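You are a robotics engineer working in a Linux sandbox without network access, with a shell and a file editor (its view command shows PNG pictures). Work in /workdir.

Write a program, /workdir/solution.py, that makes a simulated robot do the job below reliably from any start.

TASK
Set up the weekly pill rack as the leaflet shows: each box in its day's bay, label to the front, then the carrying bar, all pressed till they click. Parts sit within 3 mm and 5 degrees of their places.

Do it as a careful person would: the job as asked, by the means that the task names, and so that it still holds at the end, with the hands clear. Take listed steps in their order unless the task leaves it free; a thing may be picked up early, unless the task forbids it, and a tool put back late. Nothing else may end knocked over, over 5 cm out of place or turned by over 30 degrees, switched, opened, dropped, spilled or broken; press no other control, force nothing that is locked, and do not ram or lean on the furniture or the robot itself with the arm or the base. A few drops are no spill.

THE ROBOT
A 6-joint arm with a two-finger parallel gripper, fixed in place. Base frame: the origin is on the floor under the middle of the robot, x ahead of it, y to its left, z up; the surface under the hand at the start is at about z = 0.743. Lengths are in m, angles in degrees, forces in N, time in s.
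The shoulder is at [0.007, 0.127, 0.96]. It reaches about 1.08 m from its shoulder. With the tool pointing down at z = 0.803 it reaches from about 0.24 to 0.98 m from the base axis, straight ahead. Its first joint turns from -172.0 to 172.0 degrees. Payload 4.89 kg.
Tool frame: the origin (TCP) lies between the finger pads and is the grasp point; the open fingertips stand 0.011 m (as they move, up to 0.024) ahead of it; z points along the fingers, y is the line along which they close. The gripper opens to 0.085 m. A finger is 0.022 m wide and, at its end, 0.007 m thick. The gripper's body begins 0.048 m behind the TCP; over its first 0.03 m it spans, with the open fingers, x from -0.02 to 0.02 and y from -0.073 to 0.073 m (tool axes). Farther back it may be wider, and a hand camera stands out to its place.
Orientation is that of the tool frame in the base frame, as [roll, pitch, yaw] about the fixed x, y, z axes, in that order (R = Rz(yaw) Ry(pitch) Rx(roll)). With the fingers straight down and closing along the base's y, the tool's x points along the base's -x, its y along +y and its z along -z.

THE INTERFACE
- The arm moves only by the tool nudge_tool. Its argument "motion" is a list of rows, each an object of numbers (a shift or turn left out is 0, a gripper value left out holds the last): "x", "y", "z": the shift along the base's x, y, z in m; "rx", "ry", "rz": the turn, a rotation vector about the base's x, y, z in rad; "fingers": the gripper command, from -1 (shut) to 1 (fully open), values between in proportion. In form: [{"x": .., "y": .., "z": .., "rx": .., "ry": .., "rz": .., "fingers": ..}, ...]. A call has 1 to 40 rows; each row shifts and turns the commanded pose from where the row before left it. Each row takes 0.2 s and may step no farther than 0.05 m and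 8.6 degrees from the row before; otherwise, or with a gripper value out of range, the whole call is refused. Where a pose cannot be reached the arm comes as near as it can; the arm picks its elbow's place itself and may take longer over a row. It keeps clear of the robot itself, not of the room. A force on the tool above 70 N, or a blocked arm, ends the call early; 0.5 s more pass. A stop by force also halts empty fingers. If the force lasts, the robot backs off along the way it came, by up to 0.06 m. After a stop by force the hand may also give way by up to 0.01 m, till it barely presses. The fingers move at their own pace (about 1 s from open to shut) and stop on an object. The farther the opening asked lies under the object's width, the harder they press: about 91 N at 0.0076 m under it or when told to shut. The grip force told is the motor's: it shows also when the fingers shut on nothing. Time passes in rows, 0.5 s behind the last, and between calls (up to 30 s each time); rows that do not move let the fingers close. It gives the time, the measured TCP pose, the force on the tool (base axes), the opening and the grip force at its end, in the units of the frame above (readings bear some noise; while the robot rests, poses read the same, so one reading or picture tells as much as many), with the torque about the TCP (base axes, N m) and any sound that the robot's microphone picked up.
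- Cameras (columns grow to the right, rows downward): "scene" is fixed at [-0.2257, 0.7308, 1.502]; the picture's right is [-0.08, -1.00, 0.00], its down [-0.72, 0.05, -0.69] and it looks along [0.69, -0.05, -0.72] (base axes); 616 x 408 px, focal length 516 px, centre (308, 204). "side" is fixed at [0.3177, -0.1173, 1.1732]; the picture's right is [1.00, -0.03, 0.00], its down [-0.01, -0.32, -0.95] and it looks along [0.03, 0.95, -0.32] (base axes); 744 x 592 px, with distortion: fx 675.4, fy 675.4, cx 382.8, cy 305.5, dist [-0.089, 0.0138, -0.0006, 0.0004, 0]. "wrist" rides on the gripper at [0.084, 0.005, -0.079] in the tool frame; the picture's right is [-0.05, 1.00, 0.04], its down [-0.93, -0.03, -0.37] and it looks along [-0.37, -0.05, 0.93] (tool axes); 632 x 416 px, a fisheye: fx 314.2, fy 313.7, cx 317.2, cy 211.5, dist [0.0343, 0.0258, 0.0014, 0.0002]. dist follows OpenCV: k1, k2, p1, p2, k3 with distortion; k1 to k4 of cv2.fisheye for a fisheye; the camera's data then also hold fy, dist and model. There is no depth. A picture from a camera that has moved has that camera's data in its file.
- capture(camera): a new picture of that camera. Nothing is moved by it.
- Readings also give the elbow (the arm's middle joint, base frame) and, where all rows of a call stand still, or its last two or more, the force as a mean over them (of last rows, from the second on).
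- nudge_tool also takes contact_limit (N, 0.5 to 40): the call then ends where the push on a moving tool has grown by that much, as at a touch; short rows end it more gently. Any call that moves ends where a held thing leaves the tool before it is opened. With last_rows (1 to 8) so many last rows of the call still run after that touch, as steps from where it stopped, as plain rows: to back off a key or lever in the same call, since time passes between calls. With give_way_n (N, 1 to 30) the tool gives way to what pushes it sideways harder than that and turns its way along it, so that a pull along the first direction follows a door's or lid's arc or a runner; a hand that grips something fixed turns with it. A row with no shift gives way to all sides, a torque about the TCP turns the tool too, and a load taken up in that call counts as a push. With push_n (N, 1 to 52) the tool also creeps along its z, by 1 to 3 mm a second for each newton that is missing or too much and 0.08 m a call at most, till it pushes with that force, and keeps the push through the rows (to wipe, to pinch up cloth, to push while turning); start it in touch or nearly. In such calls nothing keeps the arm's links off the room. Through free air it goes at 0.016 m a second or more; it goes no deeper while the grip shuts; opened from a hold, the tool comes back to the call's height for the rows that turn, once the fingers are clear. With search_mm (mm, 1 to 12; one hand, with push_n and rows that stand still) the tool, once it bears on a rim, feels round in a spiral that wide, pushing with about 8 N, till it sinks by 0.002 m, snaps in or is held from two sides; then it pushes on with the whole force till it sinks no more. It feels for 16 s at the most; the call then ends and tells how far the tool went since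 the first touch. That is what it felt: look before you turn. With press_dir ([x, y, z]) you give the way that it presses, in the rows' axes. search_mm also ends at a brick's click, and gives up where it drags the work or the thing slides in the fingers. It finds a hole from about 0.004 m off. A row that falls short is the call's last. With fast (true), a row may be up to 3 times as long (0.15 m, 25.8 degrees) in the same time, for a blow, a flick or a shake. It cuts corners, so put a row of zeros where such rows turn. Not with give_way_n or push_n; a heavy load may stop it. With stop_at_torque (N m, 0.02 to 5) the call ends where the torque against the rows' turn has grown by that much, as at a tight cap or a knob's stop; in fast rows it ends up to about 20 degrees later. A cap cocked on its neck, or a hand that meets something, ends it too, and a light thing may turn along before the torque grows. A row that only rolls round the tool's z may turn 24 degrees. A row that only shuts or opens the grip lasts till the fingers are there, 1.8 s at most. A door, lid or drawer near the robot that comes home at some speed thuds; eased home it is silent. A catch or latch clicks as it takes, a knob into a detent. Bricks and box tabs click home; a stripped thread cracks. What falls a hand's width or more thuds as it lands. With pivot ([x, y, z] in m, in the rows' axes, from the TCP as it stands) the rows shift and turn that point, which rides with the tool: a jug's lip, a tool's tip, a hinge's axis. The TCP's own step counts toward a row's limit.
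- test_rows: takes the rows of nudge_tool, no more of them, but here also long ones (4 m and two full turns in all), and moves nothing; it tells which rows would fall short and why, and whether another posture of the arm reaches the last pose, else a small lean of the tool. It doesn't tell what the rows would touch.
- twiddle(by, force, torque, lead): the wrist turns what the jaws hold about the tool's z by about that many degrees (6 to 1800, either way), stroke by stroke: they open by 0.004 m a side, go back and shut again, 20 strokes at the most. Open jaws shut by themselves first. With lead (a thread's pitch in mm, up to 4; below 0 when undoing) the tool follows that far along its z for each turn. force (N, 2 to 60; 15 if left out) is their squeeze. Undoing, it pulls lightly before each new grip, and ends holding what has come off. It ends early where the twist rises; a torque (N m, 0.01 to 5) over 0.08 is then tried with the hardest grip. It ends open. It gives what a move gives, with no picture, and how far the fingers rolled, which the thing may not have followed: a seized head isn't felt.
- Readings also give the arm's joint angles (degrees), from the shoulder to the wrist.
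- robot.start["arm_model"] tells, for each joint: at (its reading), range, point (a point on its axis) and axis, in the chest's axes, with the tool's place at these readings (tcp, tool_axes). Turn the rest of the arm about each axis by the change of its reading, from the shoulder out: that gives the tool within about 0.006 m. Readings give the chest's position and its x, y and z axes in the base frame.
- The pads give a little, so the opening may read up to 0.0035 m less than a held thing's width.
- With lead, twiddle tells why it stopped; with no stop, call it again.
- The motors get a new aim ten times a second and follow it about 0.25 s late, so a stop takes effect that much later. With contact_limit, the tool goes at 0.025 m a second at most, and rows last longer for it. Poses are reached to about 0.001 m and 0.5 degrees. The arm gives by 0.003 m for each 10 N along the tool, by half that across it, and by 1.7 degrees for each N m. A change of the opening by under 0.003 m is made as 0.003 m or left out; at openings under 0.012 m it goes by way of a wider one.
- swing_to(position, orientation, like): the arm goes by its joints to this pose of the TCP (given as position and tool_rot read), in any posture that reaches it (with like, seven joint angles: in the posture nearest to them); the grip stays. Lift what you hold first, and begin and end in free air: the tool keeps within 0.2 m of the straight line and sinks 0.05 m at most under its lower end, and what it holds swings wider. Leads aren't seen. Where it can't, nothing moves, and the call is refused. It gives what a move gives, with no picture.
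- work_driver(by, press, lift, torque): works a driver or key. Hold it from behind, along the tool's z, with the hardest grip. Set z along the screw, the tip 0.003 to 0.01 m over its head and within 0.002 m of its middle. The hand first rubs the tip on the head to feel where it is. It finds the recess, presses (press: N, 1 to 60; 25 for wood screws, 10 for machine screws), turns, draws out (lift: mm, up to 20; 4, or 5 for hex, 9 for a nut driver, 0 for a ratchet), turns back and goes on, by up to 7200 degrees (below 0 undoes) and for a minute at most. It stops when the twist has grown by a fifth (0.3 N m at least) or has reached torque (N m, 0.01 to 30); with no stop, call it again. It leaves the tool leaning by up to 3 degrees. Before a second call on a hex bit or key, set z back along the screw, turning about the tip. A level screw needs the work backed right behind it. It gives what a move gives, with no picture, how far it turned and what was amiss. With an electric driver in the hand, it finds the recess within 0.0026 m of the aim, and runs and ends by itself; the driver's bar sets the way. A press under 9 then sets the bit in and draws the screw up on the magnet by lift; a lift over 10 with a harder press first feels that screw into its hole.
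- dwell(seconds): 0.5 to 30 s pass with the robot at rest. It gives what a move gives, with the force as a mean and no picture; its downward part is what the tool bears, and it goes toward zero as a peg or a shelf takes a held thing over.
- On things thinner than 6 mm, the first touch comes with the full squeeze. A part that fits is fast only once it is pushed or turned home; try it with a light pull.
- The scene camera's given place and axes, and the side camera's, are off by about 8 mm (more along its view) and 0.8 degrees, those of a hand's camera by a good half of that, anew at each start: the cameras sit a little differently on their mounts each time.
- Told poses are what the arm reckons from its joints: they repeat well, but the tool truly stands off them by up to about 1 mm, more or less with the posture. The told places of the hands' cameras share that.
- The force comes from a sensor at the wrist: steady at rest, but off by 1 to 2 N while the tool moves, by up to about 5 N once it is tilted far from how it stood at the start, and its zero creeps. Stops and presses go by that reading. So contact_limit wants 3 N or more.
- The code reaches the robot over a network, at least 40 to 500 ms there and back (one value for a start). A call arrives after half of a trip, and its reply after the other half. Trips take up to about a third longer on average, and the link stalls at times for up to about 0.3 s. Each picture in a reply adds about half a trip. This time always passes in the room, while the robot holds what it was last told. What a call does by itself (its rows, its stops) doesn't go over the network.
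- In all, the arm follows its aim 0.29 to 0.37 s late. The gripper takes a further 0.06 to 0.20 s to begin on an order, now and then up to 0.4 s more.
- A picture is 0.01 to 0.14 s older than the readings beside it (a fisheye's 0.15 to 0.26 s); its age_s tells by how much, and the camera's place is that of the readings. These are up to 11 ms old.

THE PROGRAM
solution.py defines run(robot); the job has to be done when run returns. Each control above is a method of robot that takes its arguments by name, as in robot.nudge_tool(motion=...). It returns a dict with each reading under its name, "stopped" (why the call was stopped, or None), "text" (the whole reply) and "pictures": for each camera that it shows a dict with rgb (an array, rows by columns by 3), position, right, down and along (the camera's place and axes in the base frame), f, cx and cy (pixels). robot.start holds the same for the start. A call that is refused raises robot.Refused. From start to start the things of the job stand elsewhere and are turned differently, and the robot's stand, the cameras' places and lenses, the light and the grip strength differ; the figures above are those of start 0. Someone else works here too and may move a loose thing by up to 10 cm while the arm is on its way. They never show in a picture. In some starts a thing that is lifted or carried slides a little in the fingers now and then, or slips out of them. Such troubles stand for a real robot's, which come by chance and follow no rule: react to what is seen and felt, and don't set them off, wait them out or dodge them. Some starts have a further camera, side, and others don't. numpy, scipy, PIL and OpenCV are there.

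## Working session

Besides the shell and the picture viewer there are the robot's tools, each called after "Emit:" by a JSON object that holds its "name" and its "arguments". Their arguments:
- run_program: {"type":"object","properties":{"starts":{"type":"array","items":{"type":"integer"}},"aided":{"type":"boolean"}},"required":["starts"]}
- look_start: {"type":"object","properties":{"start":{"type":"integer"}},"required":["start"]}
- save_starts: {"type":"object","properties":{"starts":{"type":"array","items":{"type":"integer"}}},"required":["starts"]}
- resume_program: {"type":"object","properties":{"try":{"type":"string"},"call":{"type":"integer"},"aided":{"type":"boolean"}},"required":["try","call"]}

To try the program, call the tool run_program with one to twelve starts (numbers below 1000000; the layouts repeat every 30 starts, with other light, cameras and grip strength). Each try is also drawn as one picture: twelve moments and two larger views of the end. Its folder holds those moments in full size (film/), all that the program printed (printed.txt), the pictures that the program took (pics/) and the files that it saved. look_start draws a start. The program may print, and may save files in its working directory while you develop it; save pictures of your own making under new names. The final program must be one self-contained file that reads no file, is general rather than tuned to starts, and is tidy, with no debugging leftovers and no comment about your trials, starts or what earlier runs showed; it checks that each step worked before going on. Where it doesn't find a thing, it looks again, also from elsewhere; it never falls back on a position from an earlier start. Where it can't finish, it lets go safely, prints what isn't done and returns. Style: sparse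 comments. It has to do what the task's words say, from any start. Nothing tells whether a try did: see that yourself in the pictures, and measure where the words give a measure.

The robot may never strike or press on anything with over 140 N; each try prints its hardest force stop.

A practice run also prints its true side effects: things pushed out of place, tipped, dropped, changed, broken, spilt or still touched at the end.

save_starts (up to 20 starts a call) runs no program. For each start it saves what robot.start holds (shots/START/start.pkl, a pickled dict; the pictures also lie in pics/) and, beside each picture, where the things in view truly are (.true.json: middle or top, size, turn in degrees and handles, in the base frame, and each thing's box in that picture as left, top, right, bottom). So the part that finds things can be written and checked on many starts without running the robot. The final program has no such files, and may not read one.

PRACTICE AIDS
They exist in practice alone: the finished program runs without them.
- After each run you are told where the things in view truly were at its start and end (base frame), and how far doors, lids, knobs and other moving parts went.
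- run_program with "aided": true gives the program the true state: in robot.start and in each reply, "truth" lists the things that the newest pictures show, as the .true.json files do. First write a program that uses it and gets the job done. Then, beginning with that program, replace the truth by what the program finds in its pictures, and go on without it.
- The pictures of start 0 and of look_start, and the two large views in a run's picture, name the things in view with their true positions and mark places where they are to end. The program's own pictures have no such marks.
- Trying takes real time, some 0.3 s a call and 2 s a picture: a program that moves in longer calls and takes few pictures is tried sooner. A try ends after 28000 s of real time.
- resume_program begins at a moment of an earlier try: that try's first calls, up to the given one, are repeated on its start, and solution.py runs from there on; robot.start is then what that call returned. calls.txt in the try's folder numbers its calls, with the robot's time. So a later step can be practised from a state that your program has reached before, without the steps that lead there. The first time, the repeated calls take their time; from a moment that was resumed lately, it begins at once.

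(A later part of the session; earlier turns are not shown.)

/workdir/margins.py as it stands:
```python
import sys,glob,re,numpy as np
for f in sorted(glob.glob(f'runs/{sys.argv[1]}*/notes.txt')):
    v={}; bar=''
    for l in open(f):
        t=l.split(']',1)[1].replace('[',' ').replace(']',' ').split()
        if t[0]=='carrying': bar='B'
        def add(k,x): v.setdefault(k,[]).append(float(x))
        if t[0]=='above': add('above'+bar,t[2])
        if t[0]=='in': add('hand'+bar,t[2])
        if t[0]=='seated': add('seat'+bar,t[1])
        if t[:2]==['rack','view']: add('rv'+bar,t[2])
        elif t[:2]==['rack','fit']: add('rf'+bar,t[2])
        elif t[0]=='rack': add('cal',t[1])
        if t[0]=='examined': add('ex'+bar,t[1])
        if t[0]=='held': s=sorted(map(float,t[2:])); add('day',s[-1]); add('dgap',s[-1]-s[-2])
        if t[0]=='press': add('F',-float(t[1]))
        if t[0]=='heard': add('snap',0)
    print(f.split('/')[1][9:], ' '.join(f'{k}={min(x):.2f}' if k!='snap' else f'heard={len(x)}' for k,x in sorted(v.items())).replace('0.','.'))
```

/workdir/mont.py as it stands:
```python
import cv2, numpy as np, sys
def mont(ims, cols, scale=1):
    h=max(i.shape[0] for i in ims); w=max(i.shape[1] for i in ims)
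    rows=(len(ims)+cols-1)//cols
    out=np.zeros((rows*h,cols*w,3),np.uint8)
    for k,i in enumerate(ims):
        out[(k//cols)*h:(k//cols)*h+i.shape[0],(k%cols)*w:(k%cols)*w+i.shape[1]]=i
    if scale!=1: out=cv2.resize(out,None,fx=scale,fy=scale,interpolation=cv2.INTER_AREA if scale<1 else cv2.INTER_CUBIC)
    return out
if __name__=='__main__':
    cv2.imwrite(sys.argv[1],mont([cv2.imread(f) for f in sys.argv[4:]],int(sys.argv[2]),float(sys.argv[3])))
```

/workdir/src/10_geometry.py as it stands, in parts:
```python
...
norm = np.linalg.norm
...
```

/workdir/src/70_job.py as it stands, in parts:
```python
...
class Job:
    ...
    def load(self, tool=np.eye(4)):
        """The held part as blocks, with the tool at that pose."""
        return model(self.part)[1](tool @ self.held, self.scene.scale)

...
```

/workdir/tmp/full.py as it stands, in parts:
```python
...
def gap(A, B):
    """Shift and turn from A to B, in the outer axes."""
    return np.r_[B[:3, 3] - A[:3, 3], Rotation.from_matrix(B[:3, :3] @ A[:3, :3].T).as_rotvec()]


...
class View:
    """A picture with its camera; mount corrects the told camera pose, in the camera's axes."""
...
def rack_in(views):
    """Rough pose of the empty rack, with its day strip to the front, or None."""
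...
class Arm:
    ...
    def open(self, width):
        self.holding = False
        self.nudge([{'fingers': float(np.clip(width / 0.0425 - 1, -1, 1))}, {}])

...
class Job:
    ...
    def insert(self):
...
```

Emit:
{"name": "run_program", "arguments": {"starts": [14001,20101,21202,22304,23405,24506,25607,26718,27829,28930,29041,30152]}}

```text
start 14001: the program ran to its end; ended at 615 s after 323 calls; force stops 0; side effects: none; picture: runs/022_start14001/film.png
truly, at the start (base frame, m): monday pill box middle [0.392, 0.851, 0.757], turned -121.0 degrees; tuesday pill box middle [0.656, 0.463, 0.757], turned 132.0 degrees; wednesday pill box middle [0.3, 0.772, 0.757], turned -84.0 degrees; thursday pill box middle [0.716, 0.548, 0.757], turned 67.0 degrees; friday pill box middle [0.351, 0.92, 0.757], turned -159.0 degrees; saturday pill box middle [0.281, 0.836, 0.757], turned 73.0 degrees; sunday pill box middle [0.662, 0.569, 0.757], turned -34.0 degrees; carrying bar middle [0.555, 0.725, 0.763], turned 135.0 degrees
truly, at the end (base frame, m): monday pill box middle [0.394, 0.728, 0.765], turned -44.0 degrees; tuesday pill box middle [0.418, 0.704, 0.765], turned -44.0 degrees; wednesday pill box middle [0.443, 0.68, 0.765], turned -45.0 degrees; thursday pill box middle [0.468, 0.656, 0.765], turned -44.0 degrees; friday pill box middle [0.492, 0.632, 0.765], turned -44.0 degrees; saturday pill box middle [0.517, 0.608, 0.765], turned -44.0 degrees; sunday pill box middle [0.541, 0.584, 0.765], turned -44.0 degrees; carrying bar middle [0.468, 0.656, 0.804], turned 136.0 degrees; weighted week rack middle [0.461, 0.65, 0.768], turned -44.0 degrees; grey project board middle [0.498, 0.687, 0.738], turned -44.0 degrees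; pill rack leaflet middle [0.688, 0.892, 0.867], turned -40.0 degrees
Friday box: it slipped out of the fingers
All seven boxes and the carrying bar have clicked home.

start 20101: the program ran to its end; ended at 594 s after 296 calls; force stops 0; side effects: none; picture: runs/022_start20101/film.png
truly, at the start (base frame, m): monday pill box middle [0.657, 0.483, 0.771], turned -149.0 degrees; tuesday pill box middle [0.663, 0.597, 0.771], turned -59.0 degrees; wednesday pill box middle [0.405, 0.856, 0.771], turned -37.0 degrees; thursday pill box middle [0.317, 0.768, 0.771], turned 125.0 degrees; friday pill box middle [0.281, 0.808, 0.771], turned 152.0 degrees; saturday pill box middle [0.344, 0.88, 0.771], turned -122.0 degrees; sunday pill box middle [0.72, 0.551, 0.771], turned -177.0 degrees; carrying bar middle [0.558, 0.745, 0.778], turned 136.0 degrees; weighted week rack middle [0.472, 0.654, 0.782], turned -44.0 degrees
truly, at the end (base frame, m): monday pill box middle [0.4, 0.736, 0.779], turned -44.0 degrees; tuesday pill box middle [0.426, 0.711, 0.779], turned -44.0 degrees; wednesday pill box middle [0.453, 0.686, 0.779], turned -44.0 degrees; thursday pill box middle [0.479, 0.661, 0.779], turned -43.0 degrees; friday pill box middle [0.505, 0.636, 0.779], turned -44.0 degrees; saturday pill box middle [0.532, 0.611, 0.779], turned -43.0 degrees; sunday pill box middle [0.558, 0.586, 0.779], turned -44.0 degrees; carrying bar middle [0.479, 0.661, 0.821], turned 136.0 degrees; weighted week rack middle [0.472, 0.655, 0.782], turned -44.0 degrees; grey project board middle [0.509, 0.692, 0.751], turned -44.0 degrees; pill rack leaflet middle [0.709, 0.945, 0.88], turned -35.0 degrees
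All seven boxes and the carrying bar have clicked home.

start 21202: the program ran to its end; ended at 589 s after 281 calls; force stops 0; side effects: none; picture: runs/022_start21202/film.png
truly, at the start (base frame, m): monday pill box middle [0.788, 0.47, 0.756], turned -18.0 degrees; tuesday pill box middle [0.73, 0.495, 0.756], turned 118.0 degrees; wednesday pill box middle [0.35, 0.761, 0.756], turned 130.0 degrees; thursday pill box middle [0.4, 0.713, 0.756], turned -21.0 degrees; friday pill box middle [0.473, 0.785, 0.756], turned 88.0 degrees; saturday pill box middle [0.706, 0.376, 0.756], turned 178.0 degrees; sunday pill box middle [0.426, 0.839, 0.756], turned 100.0 degrees; carrying bar middle [0.643, 0.66, 0.762], turned 141.0 degrees
truly, at the end (base frame, m): monday pill box middle [0.471, 0.662, 0.764], turned -46.0 degrees; tuesday pill box middle [0.496, 0.636, 0.764], turned -46.0 degrees; wednesday pill box middle [0.522, 0.609, 0.764], turned -46.0 degrees; thursday pill box middle [0.547, 0.582, 0.764], turned -46.0 degrees; friday pill box middle [0.573, 0.556, 0.764], turned -46.0 degrees; saturday pill box middle [0.598, 0.529, 0.764], turned -46.0 degrees; sunday pill box middle [0.624, 0.502, 0.764], turned -47.0 degrees; carrying bar middle [0.547, 0.582, 0.806], turned 134.0 degrees; weighted week rack middle [0.54, 0.576, 0.767], turned -46.0 degrees; grey project board middle [0.578, 0.611, 0.735], turned -46.0 degrees; pill rack leaflet middle [0.685, 0.871, 0.864], turned -51.0 degrees
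All seven boxes and the carrying bar have clicked home.

start 22304: the program ran to its end; ended at 563 s after 294 calls; force stops 0; side effects: none; picture: runs/022_start22304/film.png
truly, at the start (base frame, m): monday pill box middle [0.293, 0.789, 0.764], turned -148.0 degrees; tuesday pill box middle [0.357, 0.885, 0.764], turned 107.0 degrees; wednesday pill box middle [0.697, 0.463, 0.764], turned 94.0 degrees; thursday pill box middle [0.344, 0.756, 0.764], turned 130.0 degrees; friday pill box middle [0.416, 0.848, 0.764], turned 58.0 degrees; saturday pill box middle [0.756, 0.529, 0.764], turned 26.0 degrees; sunday pill box middle [0.701, 0.582, 0.764], turned -7.0 degrees; carrying bar middle [0.569, 0.74, 0.77], turned 134.0 degrees; weighted week rack middle [0.498, 0.638, 0.775], turned -42.0 degrees
truly, at the end (base frame, m): monday pill box middle [0.429, 0.716, 0.772], turned -42.0 degrees; tuesday pill box middle [0.455, 0.692, 0.772], turned -42.0 degrees; wednesday pill box middle [0.48, 0.669, 0.772], turned -42.0 degrees; thursday pill box middle [0.505, 0.646, 0.772], turned -42.0 degrees; friday pill box middle [0.531, 0.623, 0.772], turned -42.0 degrees; saturday pill box middle [0.556, 0.6, 0.772], turned -43.0 degrees; sunday pill box middle [0.582, 0.577, 0.772], turned -43.0 degrees; carrying bar middle [0.505, 0.646, 0.811], turned 138.0 degrees; weighted week rack middle [0.499, 0.64, 0.775], turned -42.0 degrees; grey project board middle [0.536, 0.68, 0.745], turned -42.0 degrees; pill rack leaflet middle [0.653, 0.949, 0.873], turned -51.0 degrees
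All seven boxes and the carrying bar have clicked home.

start 23405: the program ran to its end; ended at 575 s after 286 calls; force stops 0; side effects: none; picture: runs/022_start23405/film.png
truly, at the start (base frame, m): monday pill box middle [0.384, 0.75, 0.758], turned 41.0 degrees; tuesday pill box middle [0.649, 0.294, 0.758], turned -58.0 degrees; wednesday pill box middle [0.727, 0.375, 0.758], turned -16.0 degrees; thursday pill box middle [0.344, 0.63, 0.758], turned 125.0 degrees; friday pill box middle [0.689, 0.433, 0.758], turned 136.0 degrees; saturday pill box middle [0.302, 0.675, 0.758], turned -138.0 degrees; sunday pill box middle [0.429, 0.694, 0.758], turned -39.0 degrees; carrying bar middle [0.572, 0.579, 0.764], turned 132.0 degrees
truly, at the end (base frame, m): monday pill box middle [0.413, 0.585, 0.766], turned -48.0 degrees; tuesday pill box middle [0.438, 0.557, 0.766], turned -48.0 degrees; wednesday pill box middle [0.463, 0.53, 0.766], turned -48.0 degrees; thursday pill box middle [0.488, 0.503, 0.766], turned -48.0 degrees; friday pill box middle [0.512, 0.475, 0.766], turned -49.0 degrees; saturday pill box middle [0.537, 0.448, 0.766], turned -47.0 degrees; sunday pill box middle [0.562, 0.42, 0.766], turned -48.0 degrees; carrying bar middle [0.488, 0.503, 0.808], turned 132.0 degrees; weighted week rack middle [0.481, 0.496, 0.769], turned -48.0 degrees; grey project board middle [0.519, 0.531, 0.737], turned -48.0 degrees; pill rack leaflet middle [0.658, 0.816, 0.866], turned -45.0 degrees
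Saturday box: the fingers did not get hold of it
All seven boxes and the carrying bar have clicked home.

start 24506: the program ran to its end; ended at 949 s after 385 calls; force stops 0; side effects: none; picture: runs/022_start24506/film.png
truly, at the start (base frame, m): monday pill box middle [0.185, 0.809, 0.763], turned -128.0 degrees; tuesday pill box middle [0.238, 0.768, 0.763], turned -71.0 degrees; wednesday pill box middle [0.594, 0.46, 0.763], turned -88.0 degrees; thursday pill box middle [0.314, 0.852, 0.763], turned 21.0 degrees; friday pill box middle [0.282, 0.908, 0.763], turned -167.0 degrees; saturday pill box middle [0.698, 0.508, 0.763], turned 148.0 degrees; sunday pill box middle [0.623, 0.552, 0.763], turned 123.0 degrees; carrying bar middle [0.508, 0.726, 0.769], turned 143.0 degrees
truly, at the end (base frame, m): monday pill box middle [0.343, 0.714, 0.77], turned -43.0 degrees; tuesday pill box middle [0.368, 0.691, 0.77], turned -43.0 degrees; wednesday pill box middle [0.393, 0.667, 0.77], turned -42.0 degrees; thursday pill box middle [0.419, 0.644, 0.77], turned -43.0 degrees; friday pill box middle [0.444, 0.62, 0.77], turned -43.0 degrees; saturday pill box middle [0.469, 0.597, 0.77], turned -43.0 degrees; sunday pill box middle [0.494, 0.573, 0.77], turned -42.0 degrees; carrying bar middle [0.419, 0.644, 0.81], turned 137.0 degrees; weighted week rack middle [0.413, 0.637, 0.773], turned -43.0 degrees; grey project board middle [0.447, 0.674, 0.743], turned -43.0 degrees; pill rack leaflet middle [0.592, 0.972, 0.872], turned -61.0 degrees
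Wednesday box: the fingers did not get hold of it
Wednesday box: it slipped out of the fingers
Friday box: it slipped out of the fingers
All seven boxes and the carrying bar have clicked home.

start 25607: the program ran to its end; ended at 601 s after 291 calls; force stops 0; side effects: none; picture: runs/022_start25607/film.png
truly, at the start (base frame, m): monday pill box middle [0.722, 0.359, 0.759], turned 76.0 degrees; tuesday pill box middle [0.668, 0.405, 0.759], turned -55.0 degrees; wednesday pill box middle [0.412, 0.736, 0.759], turned -37.0 degrees; thursday pill box middle [0.345, 0.631, 0.759], turned 159.0 degrees; friday pill box middle [0.463, 0.707, 0.759], turned -73.0 degrees; saturday pill box middle [0.325, 0.683, 0.759], turned 120.0 degrees; sunday pill box middle [0.661, 0.29, 0.759], turned -77.0 degrees; carrying bar middle [0.595, 0.58, 0.765], turned -39.0 degrees; weighted week rack middle [0.483, 0.481, 0.77], turned -50.0 degrees; grey project board middle [0.527, 0.517, 0.74], turned -50.0 degrees
truly, at the end (base frame, m): monday pill box middle [0.424, 0.567, 0.767], turned -50.0 degrees; tuesday pill box middle [0.447, 0.54, 0.767], turned -50.0 degrees; wednesday pill box middle [0.469, 0.513, 0.767], turned -50.0 degrees; thursday pill box middle [0.491, 0.487, 0.767], turned -50.0 degrees; friday pill box middle [0.513, 0.46, 0.767], turned -50.0 degrees; saturday pill box middle [0.535, 0.433, 0.767], turned -50.0 degrees; sunday pill box middle [0.558, 0.407, 0.767], turned -51.0 degrees; carrying bar middle [0.491, 0.487, 0.807], turned -50.0 degrees; weighted week rack middle [0.484, 0.481, 0.77], turned -50.0 degrees; grey project board middle [0.527, 0.518, 0.74], turned -50.0 degrees; pill rack leaflet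 middle [0.733, 0.758, 0.868], turned -35.0 degrees
Tuesday box: the fingers did not get hold of it
All seven boxes and the carrying bar have clicked home.

start 26718: the program ran to its end; ended at 669 s after 298 calls; force stops 0; side effects: none; picture: runs/022_start26718/film.png
truly, at the start (base frame, m): monday pill box middle [0.611, 0.569, 0.756], turned -117.0 degrees; tuesday pill box middle [0.225, 0.789, 0.756], turned -65.0 degrees; wednesday pill box middle [0.649, 0.526, 0.756], turned -35.0 degrees; thursday pill box middle [0.28, 0.759, 0.756], turned 148.0 degrees; friday pill box middle [0.32, 0.88, 0.756], turned -97.0 degrees; saturday pill box middle [0.383, 0.828, 0.756], turned 128.0 degrees; sunday pill box middle [0.573, 0.437, 0.756], turned 2.0 degrees; carrying bar middle [0.527, 0.703, 0.762], turned 153.0 degrees
truly, at the end (base frame, m): monday pill box middle [0.344, 0.7, 0.763], turned -44.0 degrees; tuesday pill box middle [0.369, 0.676, 0.763], turned -44.0 degrees; wednesday pill box middle [0.394, 0.652, 0.763], turned -44.0 degrees; thursday pill box middle [0.419, 0.628, 0.763], turned -44.0 degrees; friday pill box middle [0.444, 0.604, 0.763], turned -44.0 degrees; saturday pill box middle [0.469, 0.579, 0.763], turned -44.0 degrees; sunday pill box middle [0.494, 0.555, 0.763], turned -44.0 degrees; carrying bar middle [0.419, 0.628, 0.803], turned 136.0 degrees; weighted week rack middle [0.413, 0.621, 0.766], turned -44.0 degrees; grey project board middle [0.451, 0.661, 0.736], turned -44.0 degrees; pill rack leaflet middle [0.606, 0.916, 0.865], turned -36.0 degrees
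All seven boxes and the carrying bar have clicked home.

start 27829: the program ran to its end; ended at 685 s after 362 calls; force stops 0; side effects: none; picture: runs/022_start27829/film.png
truly, at the start (base frame, m): monday pill box middle [0.556, 0.532, 0.76], turned -54.0 degrees; tuesday pill box middle [0.32, 0.804, 0.76], turned 110.0 degrees; wednesday pill box middle [0.631, 0.483, 0.76], turned 128.0 degrees; thursday pill box middle [0.551, 0.417, 0.76], turned -33.0 degrees; friday pill box middle [0.187, 0.761, 0.76], turned 101.0 degrees; saturday pill box middle [0.242, 0.848, 0.76], turned -84.0 degrees; sunday pill box middle [0.24, 0.724, 0.76], turned -43.0 degrees; carrying bar middle [0.479, 0.692, 0.767], turned 140.0 degrees
truly, at the end (base frame, m): monday pill box middle [0.306, 0.677, 0.768], turned -46.0 degrees; tuesday pill box middle [0.331, 0.651, 0.768], turned -46.0 degrees; wednesday pill box middle [0.357, 0.624, 0.768], turned -46.0 degrees; thursday pill box middle [0.382, 0.598, 0.768], turned -46.0 degrees; friday pill box middle [0.407, 0.571, 0.768], turned -46.0 degrees; saturday pill box middle [0.432, 0.545, 0.768], turned -47.0 degrees; sunday pill box middle [0.457, 0.519, 0.768], turned -47.0 degrees; carrying bar middle [0.382, 0.598, 0.81], turned 134.0 degrees; weighted week rack middle [0.375, 0.591, 0.771], turned -46.0 degrees; grey project board middle [0.416, 0.63, 0.74], turned -46.0 degrees; pill rack leaflet middle [0.576, 0.926, 0.868], turned -32.0 degrees
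Wednesday box: it slipped out of the fingers
Wednesday box: it is no longer where it was seen
All seven boxes and the carrying bar have clicked home.

start 28930: the program ran to its end; ended at 574 s after 274 calls; force stops 0; side effects: none; picture: runs/022_start28930/film.png
truly, at the start (base frame, m): monday pill box middle [0.427, 0.752, 0.766], turned 162.0 degrees; tuesday pill box middle [0.714, 0.414, 0.766], turned -27.0 degrees; wednesday pill box middle [0.773, 0.386, 0.766], turned -77.0 degrees; thursday pill box middle [0.661, 0.304, 0.766], turned -119.0 degrees; friday pill box middle [0.358, 0.732, 0.766], turned -176.0 degrees; saturday pill box middle [0.493, 0.742, 0.766], turned 63.0 degrees; sunday pill box middle [0.378, 0.648, 0.766], turned -132.0 degrees; carrying bar middle [0.621, 0.611, 0.772], turned 124.0 degrees
truly, at the end (base frame, m): monday pill box middle [0.458, 0.592, 0.773], turned -50.0 degrees; tuesday pill box middle [0.48, 0.565, 0.773], turned -51.0 degrees; wednesday pill box middle [0.502, 0.539, 0.773], turned -51.0 degrees; thursday pill box middle [0.524, 0.512, 0.773], turned -51.0 degrees; friday pill box middle [0.546, 0.485, 0.773], turned -51.0 degrees; saturday pill box middle [0.568, 0.458, 0.773], turned -51.0 degrees; sunday pill box middle [0.59, 0.432, 0.773], turned -51.0 degrees; carrying bar middle [0.524, 0.512, 0.813], turned 129.0 degrees; weighted week rack middle [0.517, 0.506, 0.776], turned -51.0 degrees; grey project board middle [0.56, 0.542, 0.746], turned -51.0 degrees; pill rack leaflet middle [0.719, 0.778, 0.875], turned -47.0 degrees
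All seven boxes and the carrying bar have clicked home.

start 29041: the program ran to its end; ended at 579 s after 305 calls; force stops 0; side effects: none; picture: runs/022_start29041/film.png
truly, at the start (base frame, m): monday pill box middle [0.657, 0.483, 0.771], turned -149.0 degrees; tuesday pill box middle [0.663, 0.597, 0.771], turned -59.0 degrees; wednesday pill box middle [0.405, 0.856, 0.771], turned -37.0 degrees; thursday pill box middle [0.317, 0.768, 0.771], turned 125.0 degrees; friday pill box middle [0.281, 0.808, 0.771], turned 152.0 degrees; saturday pill box middle [0.344, 0.88, 0.771], turned -122.0 degrees; sunday pill box middle [0.72, 0.551, 0.771], turned -177.0 degrees; carrying bar middle [0.558, 0.745, 0.778], turned 136.0 degrees
truly, at the end (base frame, m): monday pill box middle [0.4, 0.735, 0.779], turned -43.0 degrees; tuesday pill box middle [0.426, 0.71, 0.779], turned -43.0 degrees; wednesday pill box middle [0.452, 0.685, 0.779], turned -44.0 degrees; thursday pill box middle [0.479, 0.66, 0.779], turned -43.0 degrees; friday pill box middle [0.505, 0.635, 0.779], turned -44.0 degrees; saturday pill box middle [0.531, 0.61, 0.779], turned -43.0 degrees; sunday pill box middle [0.558, 0.585, 0.779], turned -43.0 degrees; carrying bar middle [0.479, 0.66, 0.821], turned 137.0 degrees; weighted week rack middle [0.472, 0.654, 0.782], turned -43.0 degrees; grey project board middle [0.509, 0.692, 0.751], turned -44.0 degrees; pill rack leaflet middle [0.709, 0.945, 0.88], turned -35.0 degrees
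All seven boxes and the carrying bar have clicked home.

start 30152: the program ran to its end; ended at 529 s after 272 calls; force stops 0; side effects: none; picture: runs/022_start30152/film.png
truly, at the start (base frame, m): monday pill box middle [0.331, 0.734, 0.762], turned 2.0 degrees; tuesday pill box middle [0.413, 0.813, 0.762], turned -60.0 degrees; wednesday pill box middle [0.351, 0.674, 0.762], turned -46.0 degrees; thursday pill box middle [0.77, 0.465, 0.762], turned 110.0 degrees; friday pill box middle [0.665, 0.395, 0.762], turned 130.0 degrees; saturday pill box middle [0.435, 0.772, 0.762], turned 107.0 degrees; sunday pill box middle [0.724, 0.507, 0.762], turned -21.0 degrees; carrying bar middle [0.589, 0.647, 0.769], turned 136.0 degrees
truly, at the end (base frame, m): monday pill box middle [0.432, 0.637, 0.77], turned -44.0 degrees; tuesday pill box middle [0.458, 0.613, 0.77], turned -44.0 degrees; wednesday pill box middle [0.483, 0.588, 0.77], turned -44.0 degrees; thursday pill box middle [0.508, 0.564, 0.77], turned -43.0 degrees; friday pill box middle [0.534, 0.539, 0.77], turned -44.0 degrees; saturday pill box middle [0.559, 0.515, 0.77], turned -44.0 degrees; sunday pill box middle [0.585, 0.49, 0.77], turned -44.0 degrees; carrying bar middle [0.508, 0.564, 0.811], turned 136.0 degrees; weighted week rack middle [0.502, 0.557, 0.773], turned -44.0 degrees; grey project board middle [0.539, 0.595, 0.742], turned -44.0 degrees; pill rack leaflet middle [0.671, 0.884, 0.871], turned -51.0 degrees
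All seven boxes and the carrying bar have clicked home.
```

```bash
cd /workdir && cat > bumps.py <<'E'
import pickle,sys,glob,numpy as np
for f in sorted(glob.glob(f'runs/{sys.argv[1]}*/log.pkl')):
    L=pickle.load(open(f,'rb')); out=[]; last=-9; top=0
    for i,(n,k,r) in enumerate(L):
        if n!='nudge_tool': continue
        F=np.linalg.norm(r['force']); top=max(top,F)
        if 'push_n' in k: last=i
        elif F>4.5 and i-last>3: out.append((i,'feel' if 'contact_limit' in k else 'grip' if 'fingers' in k['motion'][0] else 'move',round(float(F))))
    print(f.split('/')[1][9:],len(L[0][2]['pictures']),round(top),out)
E
python bumps.py 022 | tr '\n' ';'; echo; python margins.py 022 | tr ' ' '\n' | grep = | sort -t= -k1,1 -k2,2n | awk -F= '$1!=p{printf "%s ",$0} {p=$1}'; grep -c SEARCHED runs/02[02]*/notes.txt | grep -v ':0'; python - <<'E'
import json,glob
for s in (26,1,22,14,5,17,18,19,10,2,21):
    for f in sorted(glob.glob(f'shots/{s}/pics/*.true.json')):
        t=[t for t in json.load(open(f))['things'] if 'leaflet' in t['name']]
        if t: print(s,t[0]['centre'],t[0]['yaw'],end='; '); break
E
```

```text
14001 3 54 [];20101 3 27 [];21202 3 53 [];22304 3 53 [];23405 3 26 [];24506 3 44 [];25607 3 36 [];26718 3 24 [];27829 3 37 [];28930 3 53 [];29041 3 36 [];30152 3 34 [];
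F=-52.00 above=.05 aboveB=.59 cal=.93 day=.68 dgap=.21 ex=.75 exB=.90 hand=.59 handB=.66 heard=8 rf=.74 rfB=.87 rv=.89 rvB=.90 seat=.76 seatB=.85 runs/020_start11028/notes.txt:3
runs/022_start25607/notes.txt:1
```

```bash
cd /workdir && grep -B6 -A3 SEARCHED runs/020_start11028/notes.txt runs/022_start25607/notes.txt -h | sed 's/  */ /g' | cut -c1-100 | grep -v STOPPED; python - <<'E'
import glob,pickle
print([(f.split('/')[1][9:]) for f in sorted(glob.glob('runs/*/log.pkl')) if not glob.glob(f.replace('log.pkl','pics/*side*'))][:40])
print([s for s in range(30) if not glob.glob(f'shots/{s}/pics/*side*')])
E
ls runs/022_start24506/film | head -30 | tr '\n' ' '
```

```text
[65] rack fit 0.99 101 [-1.84 -0.75 -0. -0. -0. -0.01]
[67] in hand 0.75 59 [ 0. 0.39 -0.39] [0.11 0. 0.16]
[68] lowered [-0.57 0.07 -6.7 0.1 -0.3 0.06] [-0.4 0.2 0.3]
[69] lowered [-1.07 0.42 -6. 0.1 -0.2 0.06] [-1. -0.1 0.3]
[70] lowered [-1.2 0.13 -6. -0.1 0. -0.14] [-0.9 0.1 0.3]
[71] SEARCHED [-2.19 -0.02 -0. 0.2 0.6 -0.64] [-0.3 -0.1 1.9]
[76] touch 2.9
[77] press 15 [ 0.5 -2.9 14. ] 2.1 0
[78] heard snap
--
[235] in hand 0.82 69 [ 0.01 -0.03 0.86] [-0.4 0. 0.15]
[235] rack fit 0.93 65 [ 1.17 0.35 -0. 0. -0. -0.11]
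[237] in hand 0.82 65 [-0.01 0.34 1.04] [-0.59 0. 0.42]
[239] lowered [-0.57 -0.56 -7.44 -0.3 -0. 0.09] [ 0.6 -0.7 0.2]
[240] lowered [-0.42 -0.7 -7.54 -0.3 -0. 0.09] [ 0.7 -1. 0.5]
[241] lowered [-0.49 -0.77 -7.44 -0.3 0.1 0.09] [ 0.1 -0.8 -0.1]
[243] SEARCHED [-0.21 -1.19 -1.14 -0.1 -0.3 0.09] [ 4.7 -1.1 2. ]
[248] touch 2.7
[249] press 15 [ 0.2 -4.3 14.1] 2.3 0
[250] heard snap
--
[272] in hand 0.71 62 [-0. 0.28 0.97] [ 0.07 0. -0.04]
[273] lowered [-0.68 -0.19 -8.71 -0.1 0. -0.01] [ 0.4 -0.6 0. ]
[274] lowered [-0.82 0.23 -8.31 -0.1 -0.1 -0.01] [ 1.4 -1.3 0.5]
[275] lowered [-0.82 -0.2 -8.31 -0.1 0. -0.01] [ 1.3 -0.9 -0.2]
[276] heard snap
[276] SEARCHED [-1.46 0.15 -0.31 -0.1 -0.1 -0.11] [ 0.1 -0.3 0.6]
[281] touch 1.3
[282] press 15 [-2.4 -0.6 14.5] 1.3 1
--
[155] in hand 0.71 54 [0.01 0.05 0.89] [ 0.15 0. -0.04]
[156] lowered [-0.48 -0.1 -8.2 0. -0.2 0.18] [-0.7 0.7 0.2]
[157] lowered [-0.43 0.46 -8. 0.3 0.2 0.18] [-0.1 0. -0.2]
[158] lowered [-0.75 0.06 -7.1 0.3 0.2 0.18] [-0.3 0.3 -0.5]
[159] heard snap
[159] SEARCHED [-0.79 0.42 -0.8 0.1 0.1 0.08] [-0.6 0.2 0.6]
[164] touch 0.38
[165] press 15 [-3. -2.2 16. ] -0.02 1
[]
[]
00_0s.png 01_40s.png 02_79s.png 03_105s.png 04_152s.png 05_217s.png 06_309s.png 07_435s.png 08_605s.png 09_707s.png 10_829s.png 11_949s.png 
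```

```bash
cd /workdir && cat src/*.py rec.py > tmp/full.py; python - <<'E'
import sys,pickle
sys.path.insert(0,'tmp')
from full import *
from mont import mont
cv2.imwrite('tmp/a.png',mont([cv2.imread('runs/022_start24506/film/'+n) for n in ('00_0s.png','11_949s.png')],2,0.9))
o=[]
for s in range(30):
    P=pickle.load(open(f'shots/{s}/start.pkl','rb'))['pictures']
    A=rack_in([View(p) for p in P.values()]); B=rack_in([View(p) for k,p in P.items() if k!='side'])
    o.append(None if A is None or B is None else round(norm(gap(A,B)[:2])*1000))
print(o)
E
```

```text
[0, 1, 0, 0, 0, 60, 0, 1, 0, 0, 0, 0, 31, 35, 0, 0, 0, 1, 0, 0, 0, 0, 0, 0, 0, 1, 0, 0, 0, 3]
```

View /workdir/tmp/a.png

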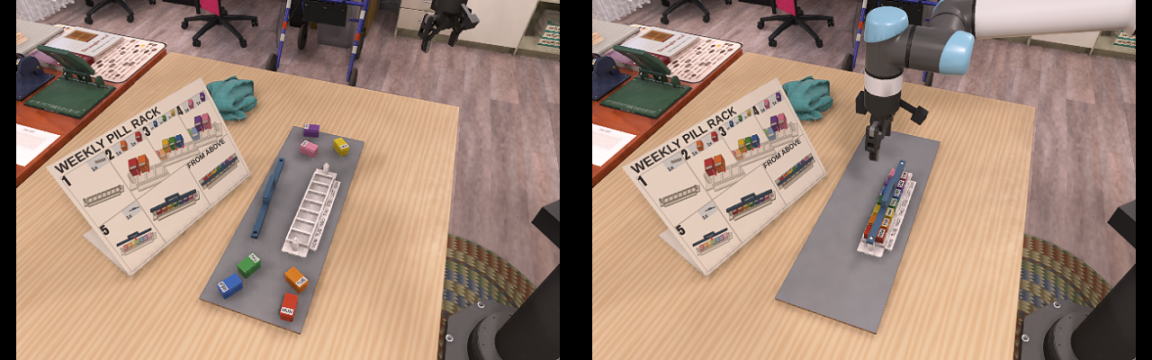

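```bash
cd /workdir && sed -i 's/^_DROP = .*/_DROP = dict(box=0.7, bar=0.9, most=1, tilt=4)/; /^ATTEMPTS = 24/d' drop.py && cat src/*.py rec.py drop.py > solution.py; rm -rf runs/017* runs/018* runs/019* runs/021*
```

```text
(no output)
```

Emit:
{"name": "run_program", "arguments": {"starts": [1,4,8,12,15,22,24,26], "aided": true}}

```text
start 1: the program ran to its end; ended at 1104 s after 551 calls; force stops 0; side effects: none; picture: runs/023_start1/film.png
truly, at the start (base frame, m): monday pill box middle [0.657, 0.483, 0.771], turned -149.0 degrees; tuesday pill box middle [0.663, 0.597, 0.771], turned -59.0 degrees; wednesday pill box middle [0.405, 0.856, 0.771], turned -37.0 degrees; thursday pill box middle [0.317, 0.768, 0.771], turned 125.0 degrees; friday pill box middle [0.281, 0.808, 0.771], turned 152.0 degrees; saturday pill box middle [0.344, 0.88, 0.771], turned -122.0 degrees; sunday pill box middle [0.72, 0.551, 0.771], turned -177.0 degrees; carrying bar middle [0.558, 0.745, 0.778], turned 136.0 degrees
truly, at the end (base frame, m): monday pill box middle [0.4, 0.736, 0.779], turned -43.0 degrees; tuesday pill box middle [0.426, 0.711, 0.779], turned -43.0 degrees; wednesday pill box middle [0.453, 0.686, 0.779], turned -44.0 degrees; thursday pill box middle [0.479, 0.661, 0.779], turned -44.0 degrees; friday pill box middle [0.505, 0.636, 0.779], turned -44.0 degrees; saturday pill box middle [0.532, 0.611, 0.779], turned -44.0 degrees; sunday pill box middle [0.558, 0.586, 0.779], turned -43.0 degrees; carrying bar middle [0.479, 0.661, 0.821], turned 137.0 degrees; weighted week rack middle [0.473, 0.654, 0.782], turned -43.0 degrees; grey project board middle [0.509, 0.692, 0.751], turned -44.0 degrees; pill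 rack leaflet middle [0.709, 0.945, 0.88], turned -35.0 degrees
Tuesday box: the fingers did not get hold of it
Tuesday box: it slipped out of the fingers
Thursday box: it slipped out of the fingers
Saturday box: it slipped out of the fingers
Sunday box: it slipped out of the fingers
carrying bar: it slipped out of the fingers
All seven boxes and the carrying bar have clicked home.

start 4: the program ran to its end; ended at 1769 s after 840 calls; force stops 0; side effects: none; picture: runs/023_start4/film.png
truly, at the start (base frame, m): monday pill box middle [0.678, 0.392, 0.756], turned 59.0 degrees; tuesday pill box middle [0.32, 0.764, 0.756], turned -151.0 degrees; wednesday pill box middle [0.413, 0.85, 0.756], turned -40.0 degrees; thursday pill box middle [0.805, 0.456, 0.756], turned 141.0 degrees; friday pill box middle [0.461, 0.785, 0.756], turned 111.0 degrees; saturday pill box middle [0.727, 0.524, 0.756], turned -79.0 degrees; sunday pill box middle [0.361, 0.72, 0.756], turned 142.0 degrees; carrying bar middle [0.638, 0.674, 0.763], turned -13.0 degrees; weighted week rack middle [0.517, 0.585, 0.767], turned -45.0 degrees; grey project board middle [0.555, 0.622, 0.736], turned -45.0 degrees
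truly, at the end (base frame, m): monday pill box middle [0.447, 0.67, 0.764], turned -45.0 degrees; tuesday pill box middle [0.473, 0.644, 0.764], turned -45.0 degrees; wednesday pill box middle [0.499, 0.618, 0.764], turned -46.0 degrees; thursday pill box middle [0.525, 0.593, 0.764], turned -45.0 degrees; friday pill box middle [0.55, 0.567, 0.764], turned -45.0 degrees; saturday pill box middle [0.576, 0.541, 0.764], turned -45.0 degrees; sunday pill box middle [0.602, 0.515, 0.764], turned -45.0 degrees; carrying bar middle [0.525, 0.593, 0.806], turned -45.0 degrees; weighted week rack middle [0.518, 0.586, 0.767], turned -45.0 degrees; grey project board middle [0.555, 0.623, 0.736], turned -45.0 degrees; pill rack leaflet middle [0.69, 0.931, 0.864], turned -35.0 degrees
Tuesday box: it slipped out of the fingers
Tuesday box: it slipped out of the fingers
Wednesday box: it slipped out of the fingers
Thursday box: it slipped out of the fingers
Friday box: it slipped out of the fingers
Saturday box: it slipped out of the fingers
Sunday box: it slipped out of the fingers
Sunday box: it slipped out of the fingers
Sunday box: it is nowhere to be seen
carrying bar: it slipped out of the fingers
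carrying bar: it slipped out of the fingers
All seven boxes and the carrying bar have clicked home.

start 8: the program ran to its end; ended at 1863 s after 731 calls; force stops 0; side effects: none; picture: runs/023_start8/film.png
truly, at the start (base frame, m): monday pill box middle [0.331, 0.799, 0.765], turned 88.0 degrees; tuesday pill box middle [0.435, 0.82, 0.765], turned 140.0 degrees; wednesday pill box middle [0.731, 0.506, 0.765], turned 160.0 degrees; thursday pill box middle [0.348, 0.743, 0.765], turned 117.0 degrees; friday pill box middle [0.674, 0.444, 0.765], turned -56.0 degrees; saturday pill box middle [0.683, 0.548, 0.765], turned -62.0 degrees; sunday pill box middle [0.415, 0.884, 0.765], turned 68.0 degrees; carrying bar middle [0.59, 0.703, 0.771], turned 132.0 degrees; weighted week rack middle [0.495, 0.617, 0.776], turned -48.0 degrees
truly, at the end (base frame, m): monday pill box middle [0.43, 0.704, 0.773], turned -48.0 degrees; tuesday pill box middle [0.454, 0.677, 0.773], turned -48.0 degrees; wednesday pill box middle [0.478, 0.651, 0.773], turned -48.0 degrees; thursday pill box middle [0.502, 0.624, 0.773], turned -48.0 degrees; friday pill box middle [0.527, 0.597, 0.773], turned -47.0 degrees; saturday pill box middle [0.551, 0.57, 0.773], turned -48.0 degrees; sunday pill box middle [0.575, 0.543, 0.773], turned -48.0 degrees; carrying bar middle [0.502, 0.624, 0.814], turned 132.0 degrees; weighted week rack middle [0.495, 0.618, 0.776], turned -48.0 degrees; grey project board middle [0.535, 0.653, 0.745], turned -48.0 degrees; pill rack leaflet middle [0.725, 0.863, 0.873], turned -52.0 degrees
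Monday box: it slipped out of the fingers
Tuesday box: it slipped out of the fingers
Wednesday box: it slipped out of the fingers
Thursday box: it slipped out of the fingers
Friday box: it slipped out of the fingers
Saturday box: it slipped out of the fingers
Sunday box: it slipped out of the fingers
carrying bar: it slipped out of the fingers
All seven boxes and the carrying bar have clicked home.

start 12: the program ran to its end; ended at 1014 s after 515 calls; force stops 0; side effects: none; picture: runs/023_start12/film.png
truly, at the start (base frame, m): monday pill box middle [0.664, 0.562, 0.758], turned -77.0 degrees; tuesday pill box middle [0.681, 0.506, 0.758], turned -164.0 degrees; wednesday pill box middle [0.342, 0.814, 0.758], turned 171.0 degrees; thursday pill box middle [0.644, 0.42, 0.758], turned 142.0 degrees; friday pill box middle [0.19, 0.772, 0.758], turned -71.0 degrees; saturday pill box middle [0.287, 0.865, 0.758], turned 90.0 degrees; sunday pill box middle [0.274, 0.762, 0.758], turned -42.0 degrees; carrying bar middle [0.495, 0.692, 0.764], turned 144.0 degrees; weighted week rack middle [0.415, 0.605, 0.768], turned -39.0 degrees; grey project board middle [0.45, 0.649, 0.738], turned -39.0 degrees
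truly, at the end (base frame, m): monday pill box middle [0.337, 0.68, 0.766], turned -39.0 degrees; tuesday pill box middle [0.365, 0.658, 0.766], turned -39.0 degrees; wednesday pill box middle [0.393, 0.635, 0.766], turned -39.0 degrees; thursday pill box middle [0.42, 0.613, 0.766], turned -39.0 degrees; friday pill box middle [0.448, 0.59, 0.766], turned -39.0 degrees; saturday pill box middle [0.476, 0.568, 0.766], turned -39.0 degrees; sunday pill box middle [0.504, 0.545, 0.766], turned -39.0 degrees; carrying bar middle [0.42, 0.613, 0.807], turned 141.0 degrees; weighted week rack middle [0.415, 0.605, 0.768], turned -39.0 degrees; grey project board middle [0.451, 0.65, 0.738], turned -39.0 degrees; pill rack leaflet middle [0.556, 0.937, 0.867], turned -31.0 degrees
Monday box: it slipped out of the fingers
Monday box: it slipped out of the fingers
Wednesday box: it slipped out of the fingers
Friday box: it slipped out of the fingers
Saturday box: it slipped out of the fingers
carrying bar: it slipped out of the fingers
All seven boxes and the carrying bar have clicked home.

start 15: the program ran to its end; ended at 1093 s after 464 calls; force stops 0; side effects: none; picture: runs/023_start15/film.png
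truly, at the start (base frame, m): monday pill box middle [0.263, 0.885, 0.76], turned -81.0 degrees; tuesday pill box middle [0.231, 0.72, 0.76], turned 9.0 degrees; wednesday pill box middle [0.62, 0.584, 0.76], turned -143.0 degrees; thursday pill box middle [0.229, 0.787, 0.76], turned -31.0 degrees; friday pill box middle [0.311, 0.821, 0.76], turned -99.0 degrees; saturday pill box middle [0.562, 0.442, 0.76], turned 84.0 degrees; sunday pill box middle [0.676, 0.54, 0.76], turned -120.0 degrees; carrying bar middle [0.471, 0.705, 0.766], turned 142.0 degrees; weighted week rack middle [0.393, 0.621, 0.77], turned -40.0 degrees; grey project board middle [0.426, 0.661, 0.74], turned -40.0 degrees
truly, at the end (base frame, m): monday pill box middle [0.32, 0.695, 0.767], turned -40.0 degrees; tuesday pill box middle [0.27, 0.475, 0.75], turned -130.0 degrees; wednesday pill box middle [0.62, 0.584, 0.76], turned -143.0 degrees; thursday pill box middle [0.229, 0.788, 0.76], turned -30.0 degrees; friday pill box middle [0.312, 0.822, 0.76], turned -99.0 degrees; saturday pill box middle [0.562, 0.442, 0.76], turned 84.0 degrees; sunday pill box middle [0.676, 0.54, 0.76], turned -120.0 degrees; carrying bar middle [0.471, 0.705, 0.766], turned 142.0 degrees; weighted week rack middle [0.393, 0.621, 0.77], turned -40.0 degrees; grey project board middle [0.426, 0.661, 0.74], turned -40.0 degrees; pill rack leaflet middle [0.613, 0.902, 0.869], turned -41.0 degrees
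Monday box: it slipped out of the fingers
Tuesday box: it slipped out of the fingers
Tuesday box: it slipped out of the fingers
Tuesday box: it is no longer where it was seen
Tuesday box: it is no longer where it was seen
Tuesday box: it is no longer where it was seen
Tuesday box: it is no longer where it was seen
Tuesday box: it is no longer where it was seen
Tuesday box: it is no longer where it was seen
Tuesday box: it is no longer where it was seen
Tuesday box: it is no longer where it was seen
Tuesday box: it is no longer where it was seen
Tuesday box: it is no longer where it was seen
Tuesday box: it slipped out of the fingers
Stopped: Tuesday box could not be fitted
Not done: Tuesday box, Wednesday box, Thursday box, Friday box, Saturday box, Sunday box, carrying bar

start 22: the program ran to its end; ended at 1763 s after 795 calls; force stops 0; side effects: none; picture: runs/023_start22/film.png
truly, at the start (base frame, m): monday pill box middle [0.788, 0.47, 0.756], turned -18.0 degrees; tuesday pill box middle [0.729, 0.495, 0.756], turned 119.0 degrees; wednesday pill box middle [0.35, 0.761, 0.756], turned 130.0 degrees; thursday pill box middle [0.399, 0.714, 0.756], turned -21.0 degrees; friday pill box middle [0.473, 0.785, 0.756], turned 88.0 degrees; saturday pill box middle [0.706, 0.376, 0.756], turned 178.0 degrees; sunday pill box middle [0.426, 0.839, 0.756], turned 100.0 degrees; carrying bar middle [0.643, 0.66, 0.762], turned 141.0 degrees
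truly, at the end (base frame, m): monday pill box middle [0.471, 0.662, 0.764], turned -46.0 degrees; tuesday pill box middle [0.496, 0.635, 0.764], turned -47.0 degrees; wednesday pill box middle [0.522, 0.608, 0.764], turned -47.0 degrees; thursday pill box middle [0.547, 0.582, 0.764], turned -46.0 degrees; friday pill box middle [0.573, 0.555, 0.764], turned -46.0 degrees; saturday pill box middle [0.598, 0.528, 0.764], turned -46.0 degrees; sunday pill box middle [0.624, 0.502, 0.764], turned -46.0 degrees; carrying bar middle [0.547, 0.582, 0.806], turned 134.0 degrees; weighted week rack middle [0.54, 0.575, 0.767], turned -46.0 degrees; grey project board middle [0.578, 0.611, 0.735], turned -46.0 degrees; pill rack leaflet middle [0.685, 0.871, 0.864], turned -51.0 degrees
Monday box: it slipped out of the fingers
Tuesday box: it slipped out of the fingers
Wednesday box: it slipped out of the fingers
Thursday box: it slipped out of the fingers
Friday box: it slipped out of the fingers
Saturday box: it slipped out of the fingers
Sunday box: it slipped out of the fingers
carrying bar: it slipped out of the fingers
All seven boxes and the carrying bar have clicked home.

start 24: the program ran to its end; ended at 1209 s after 600 calls; force stops 0; side effects: none; picture: runs/023_start24/film.png
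truly, at the start (base frame, m): monday pill box middle [0.654, 0.344, 0.768], turned 74.0 degrees; tuesday pill box middle [0.748, 0.424, 0.768], turned -20.0 degrees; wednesday pill box middle [0.663, 0.457, 0.768], turned 123.0 degrees; thursday pill box middle [0.373, 0.737, 0.768], turned 117.0 degrees; friday pill box middle [0.322, 0.668, 0.768], turned 1.0 degrees; saturday pill box middle [0.266, 0.693, 0.768], turned -177.0 degrees; sunday pill box middle [0.323, 0.779, 0.768], turned 127.0 degrees; carrying bar middle [0.551, 0.615, 0.774], turned 137.0 degrees; weighted week rack middle [0.463, 0.521, 0.779], turned -43.0 degrees; grey project board middle [0.5, 0.561, 0.747], turned -43.0 degrees
truly, at the end (base frame, m): monday pill box middle [0.389, 0.604, 0.776], turned -43.0 degrees; tuesday pill box middle [0.416, 0.579, 0.776], turned -43.0 degrees; wednesday pill box middle [0.443, 0.554, 0.776], turned -44.0 degrees; thursday pill box middle [0.47, 0.529, 0.776], turned -43.0 degrees; friday pill box middle [0.497, 0.504, 0.776], turned -43.0 degrees; saturday pill box middle [0.523, 0.479, 0.776], turned -44.0 degrees; sunday pill box middle [0.55, 0.453, 0.776], turned -43.0 degrees; carrying bar middle [0.47, 0.529, 0.818], turned 137.0 degrees; weighted week rack middle [0.463, 0.522, 0.779], turned -43.0 degrees; grey project board middle [0.5, 0.561, 0.747], turned -43.0 degrees; pill rack leaflet middle [0.643, 0.807, 0.876], turned -39.0 degrees
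Tuesday box: it slipped out of the fingers
Wednesday box: it slipped out of the fingers
Thursday box: it slipped out of the fingers
Friday box: it slipped out of the fingers
Saturday box: it slipped out of the fingers
Sunday box: it slipped out of the fingers
carrying bar: it slipped out of the fingers
All seven boxes and the carrying bar have clicked home.

start 26: the program ran to its end; ended at 1648 s after 760 calls; force stops 1, the hardest at 70 N; side effects: none; picture: runs/023_start26/film.png
truly, at the start (base frame, m): monday pill box middle [0.185, 0.809, 0.763], turned -128.0 degrees; tuesday pill box middle [0.238, 0.768, 0.763], turned -71.0 degrees; wednesday pill box middle [0.594, 0.46, 0.763], turned -88.0 degrees; thursday pill box middle [0.314, 0.852, 0.763], turned 21.0 degrees; friday pill box middle [0.282, 0.908, 0.763], turned -167.0 degrees; saturday pill box middle [0.698, 0.508, 0.763], turned 148.0 degrees; sunday pill box middle [0.623, 0.552, 0.763], turned 123.0 degrees; carrying bar middle [0.508, 0.727, 0.769], turned 143.0 degrees; weighted week rack middle [0.412, 0.636, 0.773], turned -43.0 degrees
truly, at the end (base frame, m): monday pill box middle [0.342, 0.714, 0.77], turned -43.0 degrees; tuesday pill box middle [0.368, 0.691, 0.77], turned -43.0 degrees; wednesday pill box middle [0.393, 0.667, 0.77], turned -43.0 degrees; thursday pill box middle [0.418, 0.644, 0.77], turned -42.0 degrees; friday pill box middle [0.443, 0.62, 0.77], turned -42.0 degrees; saturday pill box middle [0.469, 0.597, 0.77], turned -43.0 degrees; sunday pill box middle [0.494, 0.574, 0.77], turned -43.0 degrees; carrying bar middle [0.418, 0.644, 0.81], turned 137.0 degrees; weighted week rack middle [0.412, 0.637, 0.773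], turned -43.0 degrees; grey project board middle [0.447, 0.675, 0.743], turned -43.0 degrees; pill rack leaflet middle [0.592, 0.972, 0.872], turned -61.0 degrees
truly, parts that move: pink mailer right front ear turns from 90 (shut) to 0 (open) degrees: -0 at the start, -0 to -0 on the way, -0 at the end; pink mailer right inner wall turns from 90 (shut) to 0 (open) degrees: 0 at the start, 0 to 0 on the way, 0 at the end
Monday box: it slipped out of the fingers
Monday box: the fingers did not get hold of it
Monday box: it slipped out of the fingers
Tuesday box: it slipped out of the fingers
Wednesday box: it slipped out of the fingers
Friday box: it slipped out of the fingers
Saturday box: it slipped out of the fingers
Sunday box: it slipped out of the fingers
carrying bar: it slipped out of the fingers
carrying bar: it slipped out of the fingers
All seven boxes and the carrying bar have clicked home.
```

```bash
cd /workdir && sed -n '/Tuesday/,$p' runs/023_start15/notes.txt | grep "DROP\|examined\|above\|truth\|grip\|SETB\|aside" | sed 's/  */ /g' | cut -c1-75 | sed -n '6,36p;70,100p'; echo; grep -B9 -A4 "70 N\|above 70\|force" runs/023_start26/notes.txt | sed 's/  */ /g' | cut -c1-120 | head -16
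```

```text
[126] grip 0.02 48.16 13.0 [ 0. 0. -1.] False
[130] above 0.81 0.75 77 [ 0.01 0.02 -0.06 -0. -0. -0.04]
[130] truth-est (tool axes) [-0.8 0.2 0.96] 0
[137] truth-est (tool axes) [-0.67 -0.24 -0.04] 0
[139] DROP
[140] SETBACK it slipped out of the fingers
[152] examined 0.64 197 [ -86.72 -135.38 5.83] [-1. -0. -0.]
[152] grip 1.37 48.16 13.0 [-0.64 0. -0.77] [ 0.77 -0. -0.64]
[155] above 0.61 0.48 49 [-0.04 -0. -0.02 -0.01 0. 0. ]
[155] SETBACK it is no longer where it was seen
[167] examined 0.66 201 [ -86.67 -135.86 6.21] [-1. -0. -0.]
[167] grip 1.37 48.16 13.0 [-0.64 0. -0.77] [ 0.77 -0. -0.64]
[170] above 0.58 0.39 40 [ 0.07 0.01 -0.05 -0.08 0. -0. ]
[170] SETBACK it is no longer where it was seen
[182] examined 0.65 198 [ -86.6 -135.31 5.5 ] [-1. 0. -0.]
[182] grip 1.37 48.16 13.0 [-0.64 -0. -0.77] [ 0.77 -0. -0.64]
[185] above 0.6 0.45 46 [-0.17 -0.16 0.04 -0.01 0. 0. ]
[185] SETBACK it is no longer where it was seen
[197] examined 0.63 192 [ -86.52 -135.26 5.39] [-1. 0. -0.]
[197] grip 1.37 48.16 13.0 [-0.64 -0. -0.77] [ 0.77 0. -0.64]
[200] above 0.57 0.4 41 [-0.32 -0.03 0.05 -0.03 0. 0. ]
[200] SETBACK it is no longer where it was seen
[212] examined 0.66 203 [ -86.51 -135.15 5.41] [-1. -0. -0.]
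[212] grip 1.37 48.16 13.0 [-0.64 0. -0.77] [ 0.77 0. -0.64]
[215] above 0.6 0.46 47 [-0.11 -0.09 0.01 -0.06 0. -0. ]
[215] SETBACK it is no longer where it was seen
[227] examined 0.64 195 [ -86.51 -135.51 5.68] [-1. 0. -0.]
[227] grip 1.37 48.16 13.0 [-0.64 -0. -0.77] [ 0.77 -0. -0.64]
[230] above 0.59 0.4 41 [-0.13 -0.1 0.02 -0.03 0. 0. ]
[230] SETBACK it is no longer where it was seen
[242] examined 0.63 193 [ -86.71 -135.51 6.08] [-1. -0. -0.]
[397] SETBACK it slipped out of the fingers
[409] examined 0.28 57 [ 19.23 -142.37 -13.09] [-0.89 -0.08 -0.45]
[417] examined 0.46 55 [205.19 113.49 -4.95] [-0.31 0.92 -0.24]
[429] examined 0.47 53 [202.45 112.09 4.24] [ 0.4 -0.87 -0.29]
[436] examined 0.47 129 [ -19.09 -134.1 4.9 ] [-1. -0.04 -0.08]
[444] examined 0.9 172 [ -19.27 -134.98 6.26] [-0. 0. -1.]
[444] grip 3.38 48.16 13.0 [-0.64 -0. -0.77] [ 0.77 -0. -0.64]
[447] above 0.89 0.89 57 [ 0.04 0.1 -0.15 -0. -0. -0.02]
[447] truth-est (tool axes) [-0.2 0.41 0.03] 180
[455] set aside -7.61

[185] carried [-0.7 -0.3 0.3]
[186] in hand 0.9 69 [ 0. -0.19 0.24] [-0.21 0. 0.08]
[186] truth-est (tool axes) [ 0.19 0.21 -0.23] 1
[186] rack fit 0.96 128 [-0.34 -0.47 0. -0. -0. -0.02]
[188] in hand 0.88 64 [-0. -0.14 0.09] [-0.1 0. 0.07]
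[188] truth-est (tool axes) [ 0.12 -0. 0.47] 1
[190] lowered [ 0.32 -0.27 -2.11 -0.1 -0. 0.03] [-0.3 -0.2 1.1]
[195] touch 1.98
[196] heard snap
[196] STOPPED stopped in row 4: the force on the tool passed its limit at 70 N (the readings are from after the stop); t
[196] press 15 [ 0.8 -1.3 1.7] 1.28 1
[200] rack view 0.98 276 [-0.02 -0.21 -0. -0. 0. -0.01]
[200] seated 0.89 65 [-0.66 0.52 -0.68 0.07 -0.33 -0.06]
[200] Tuesday box
```

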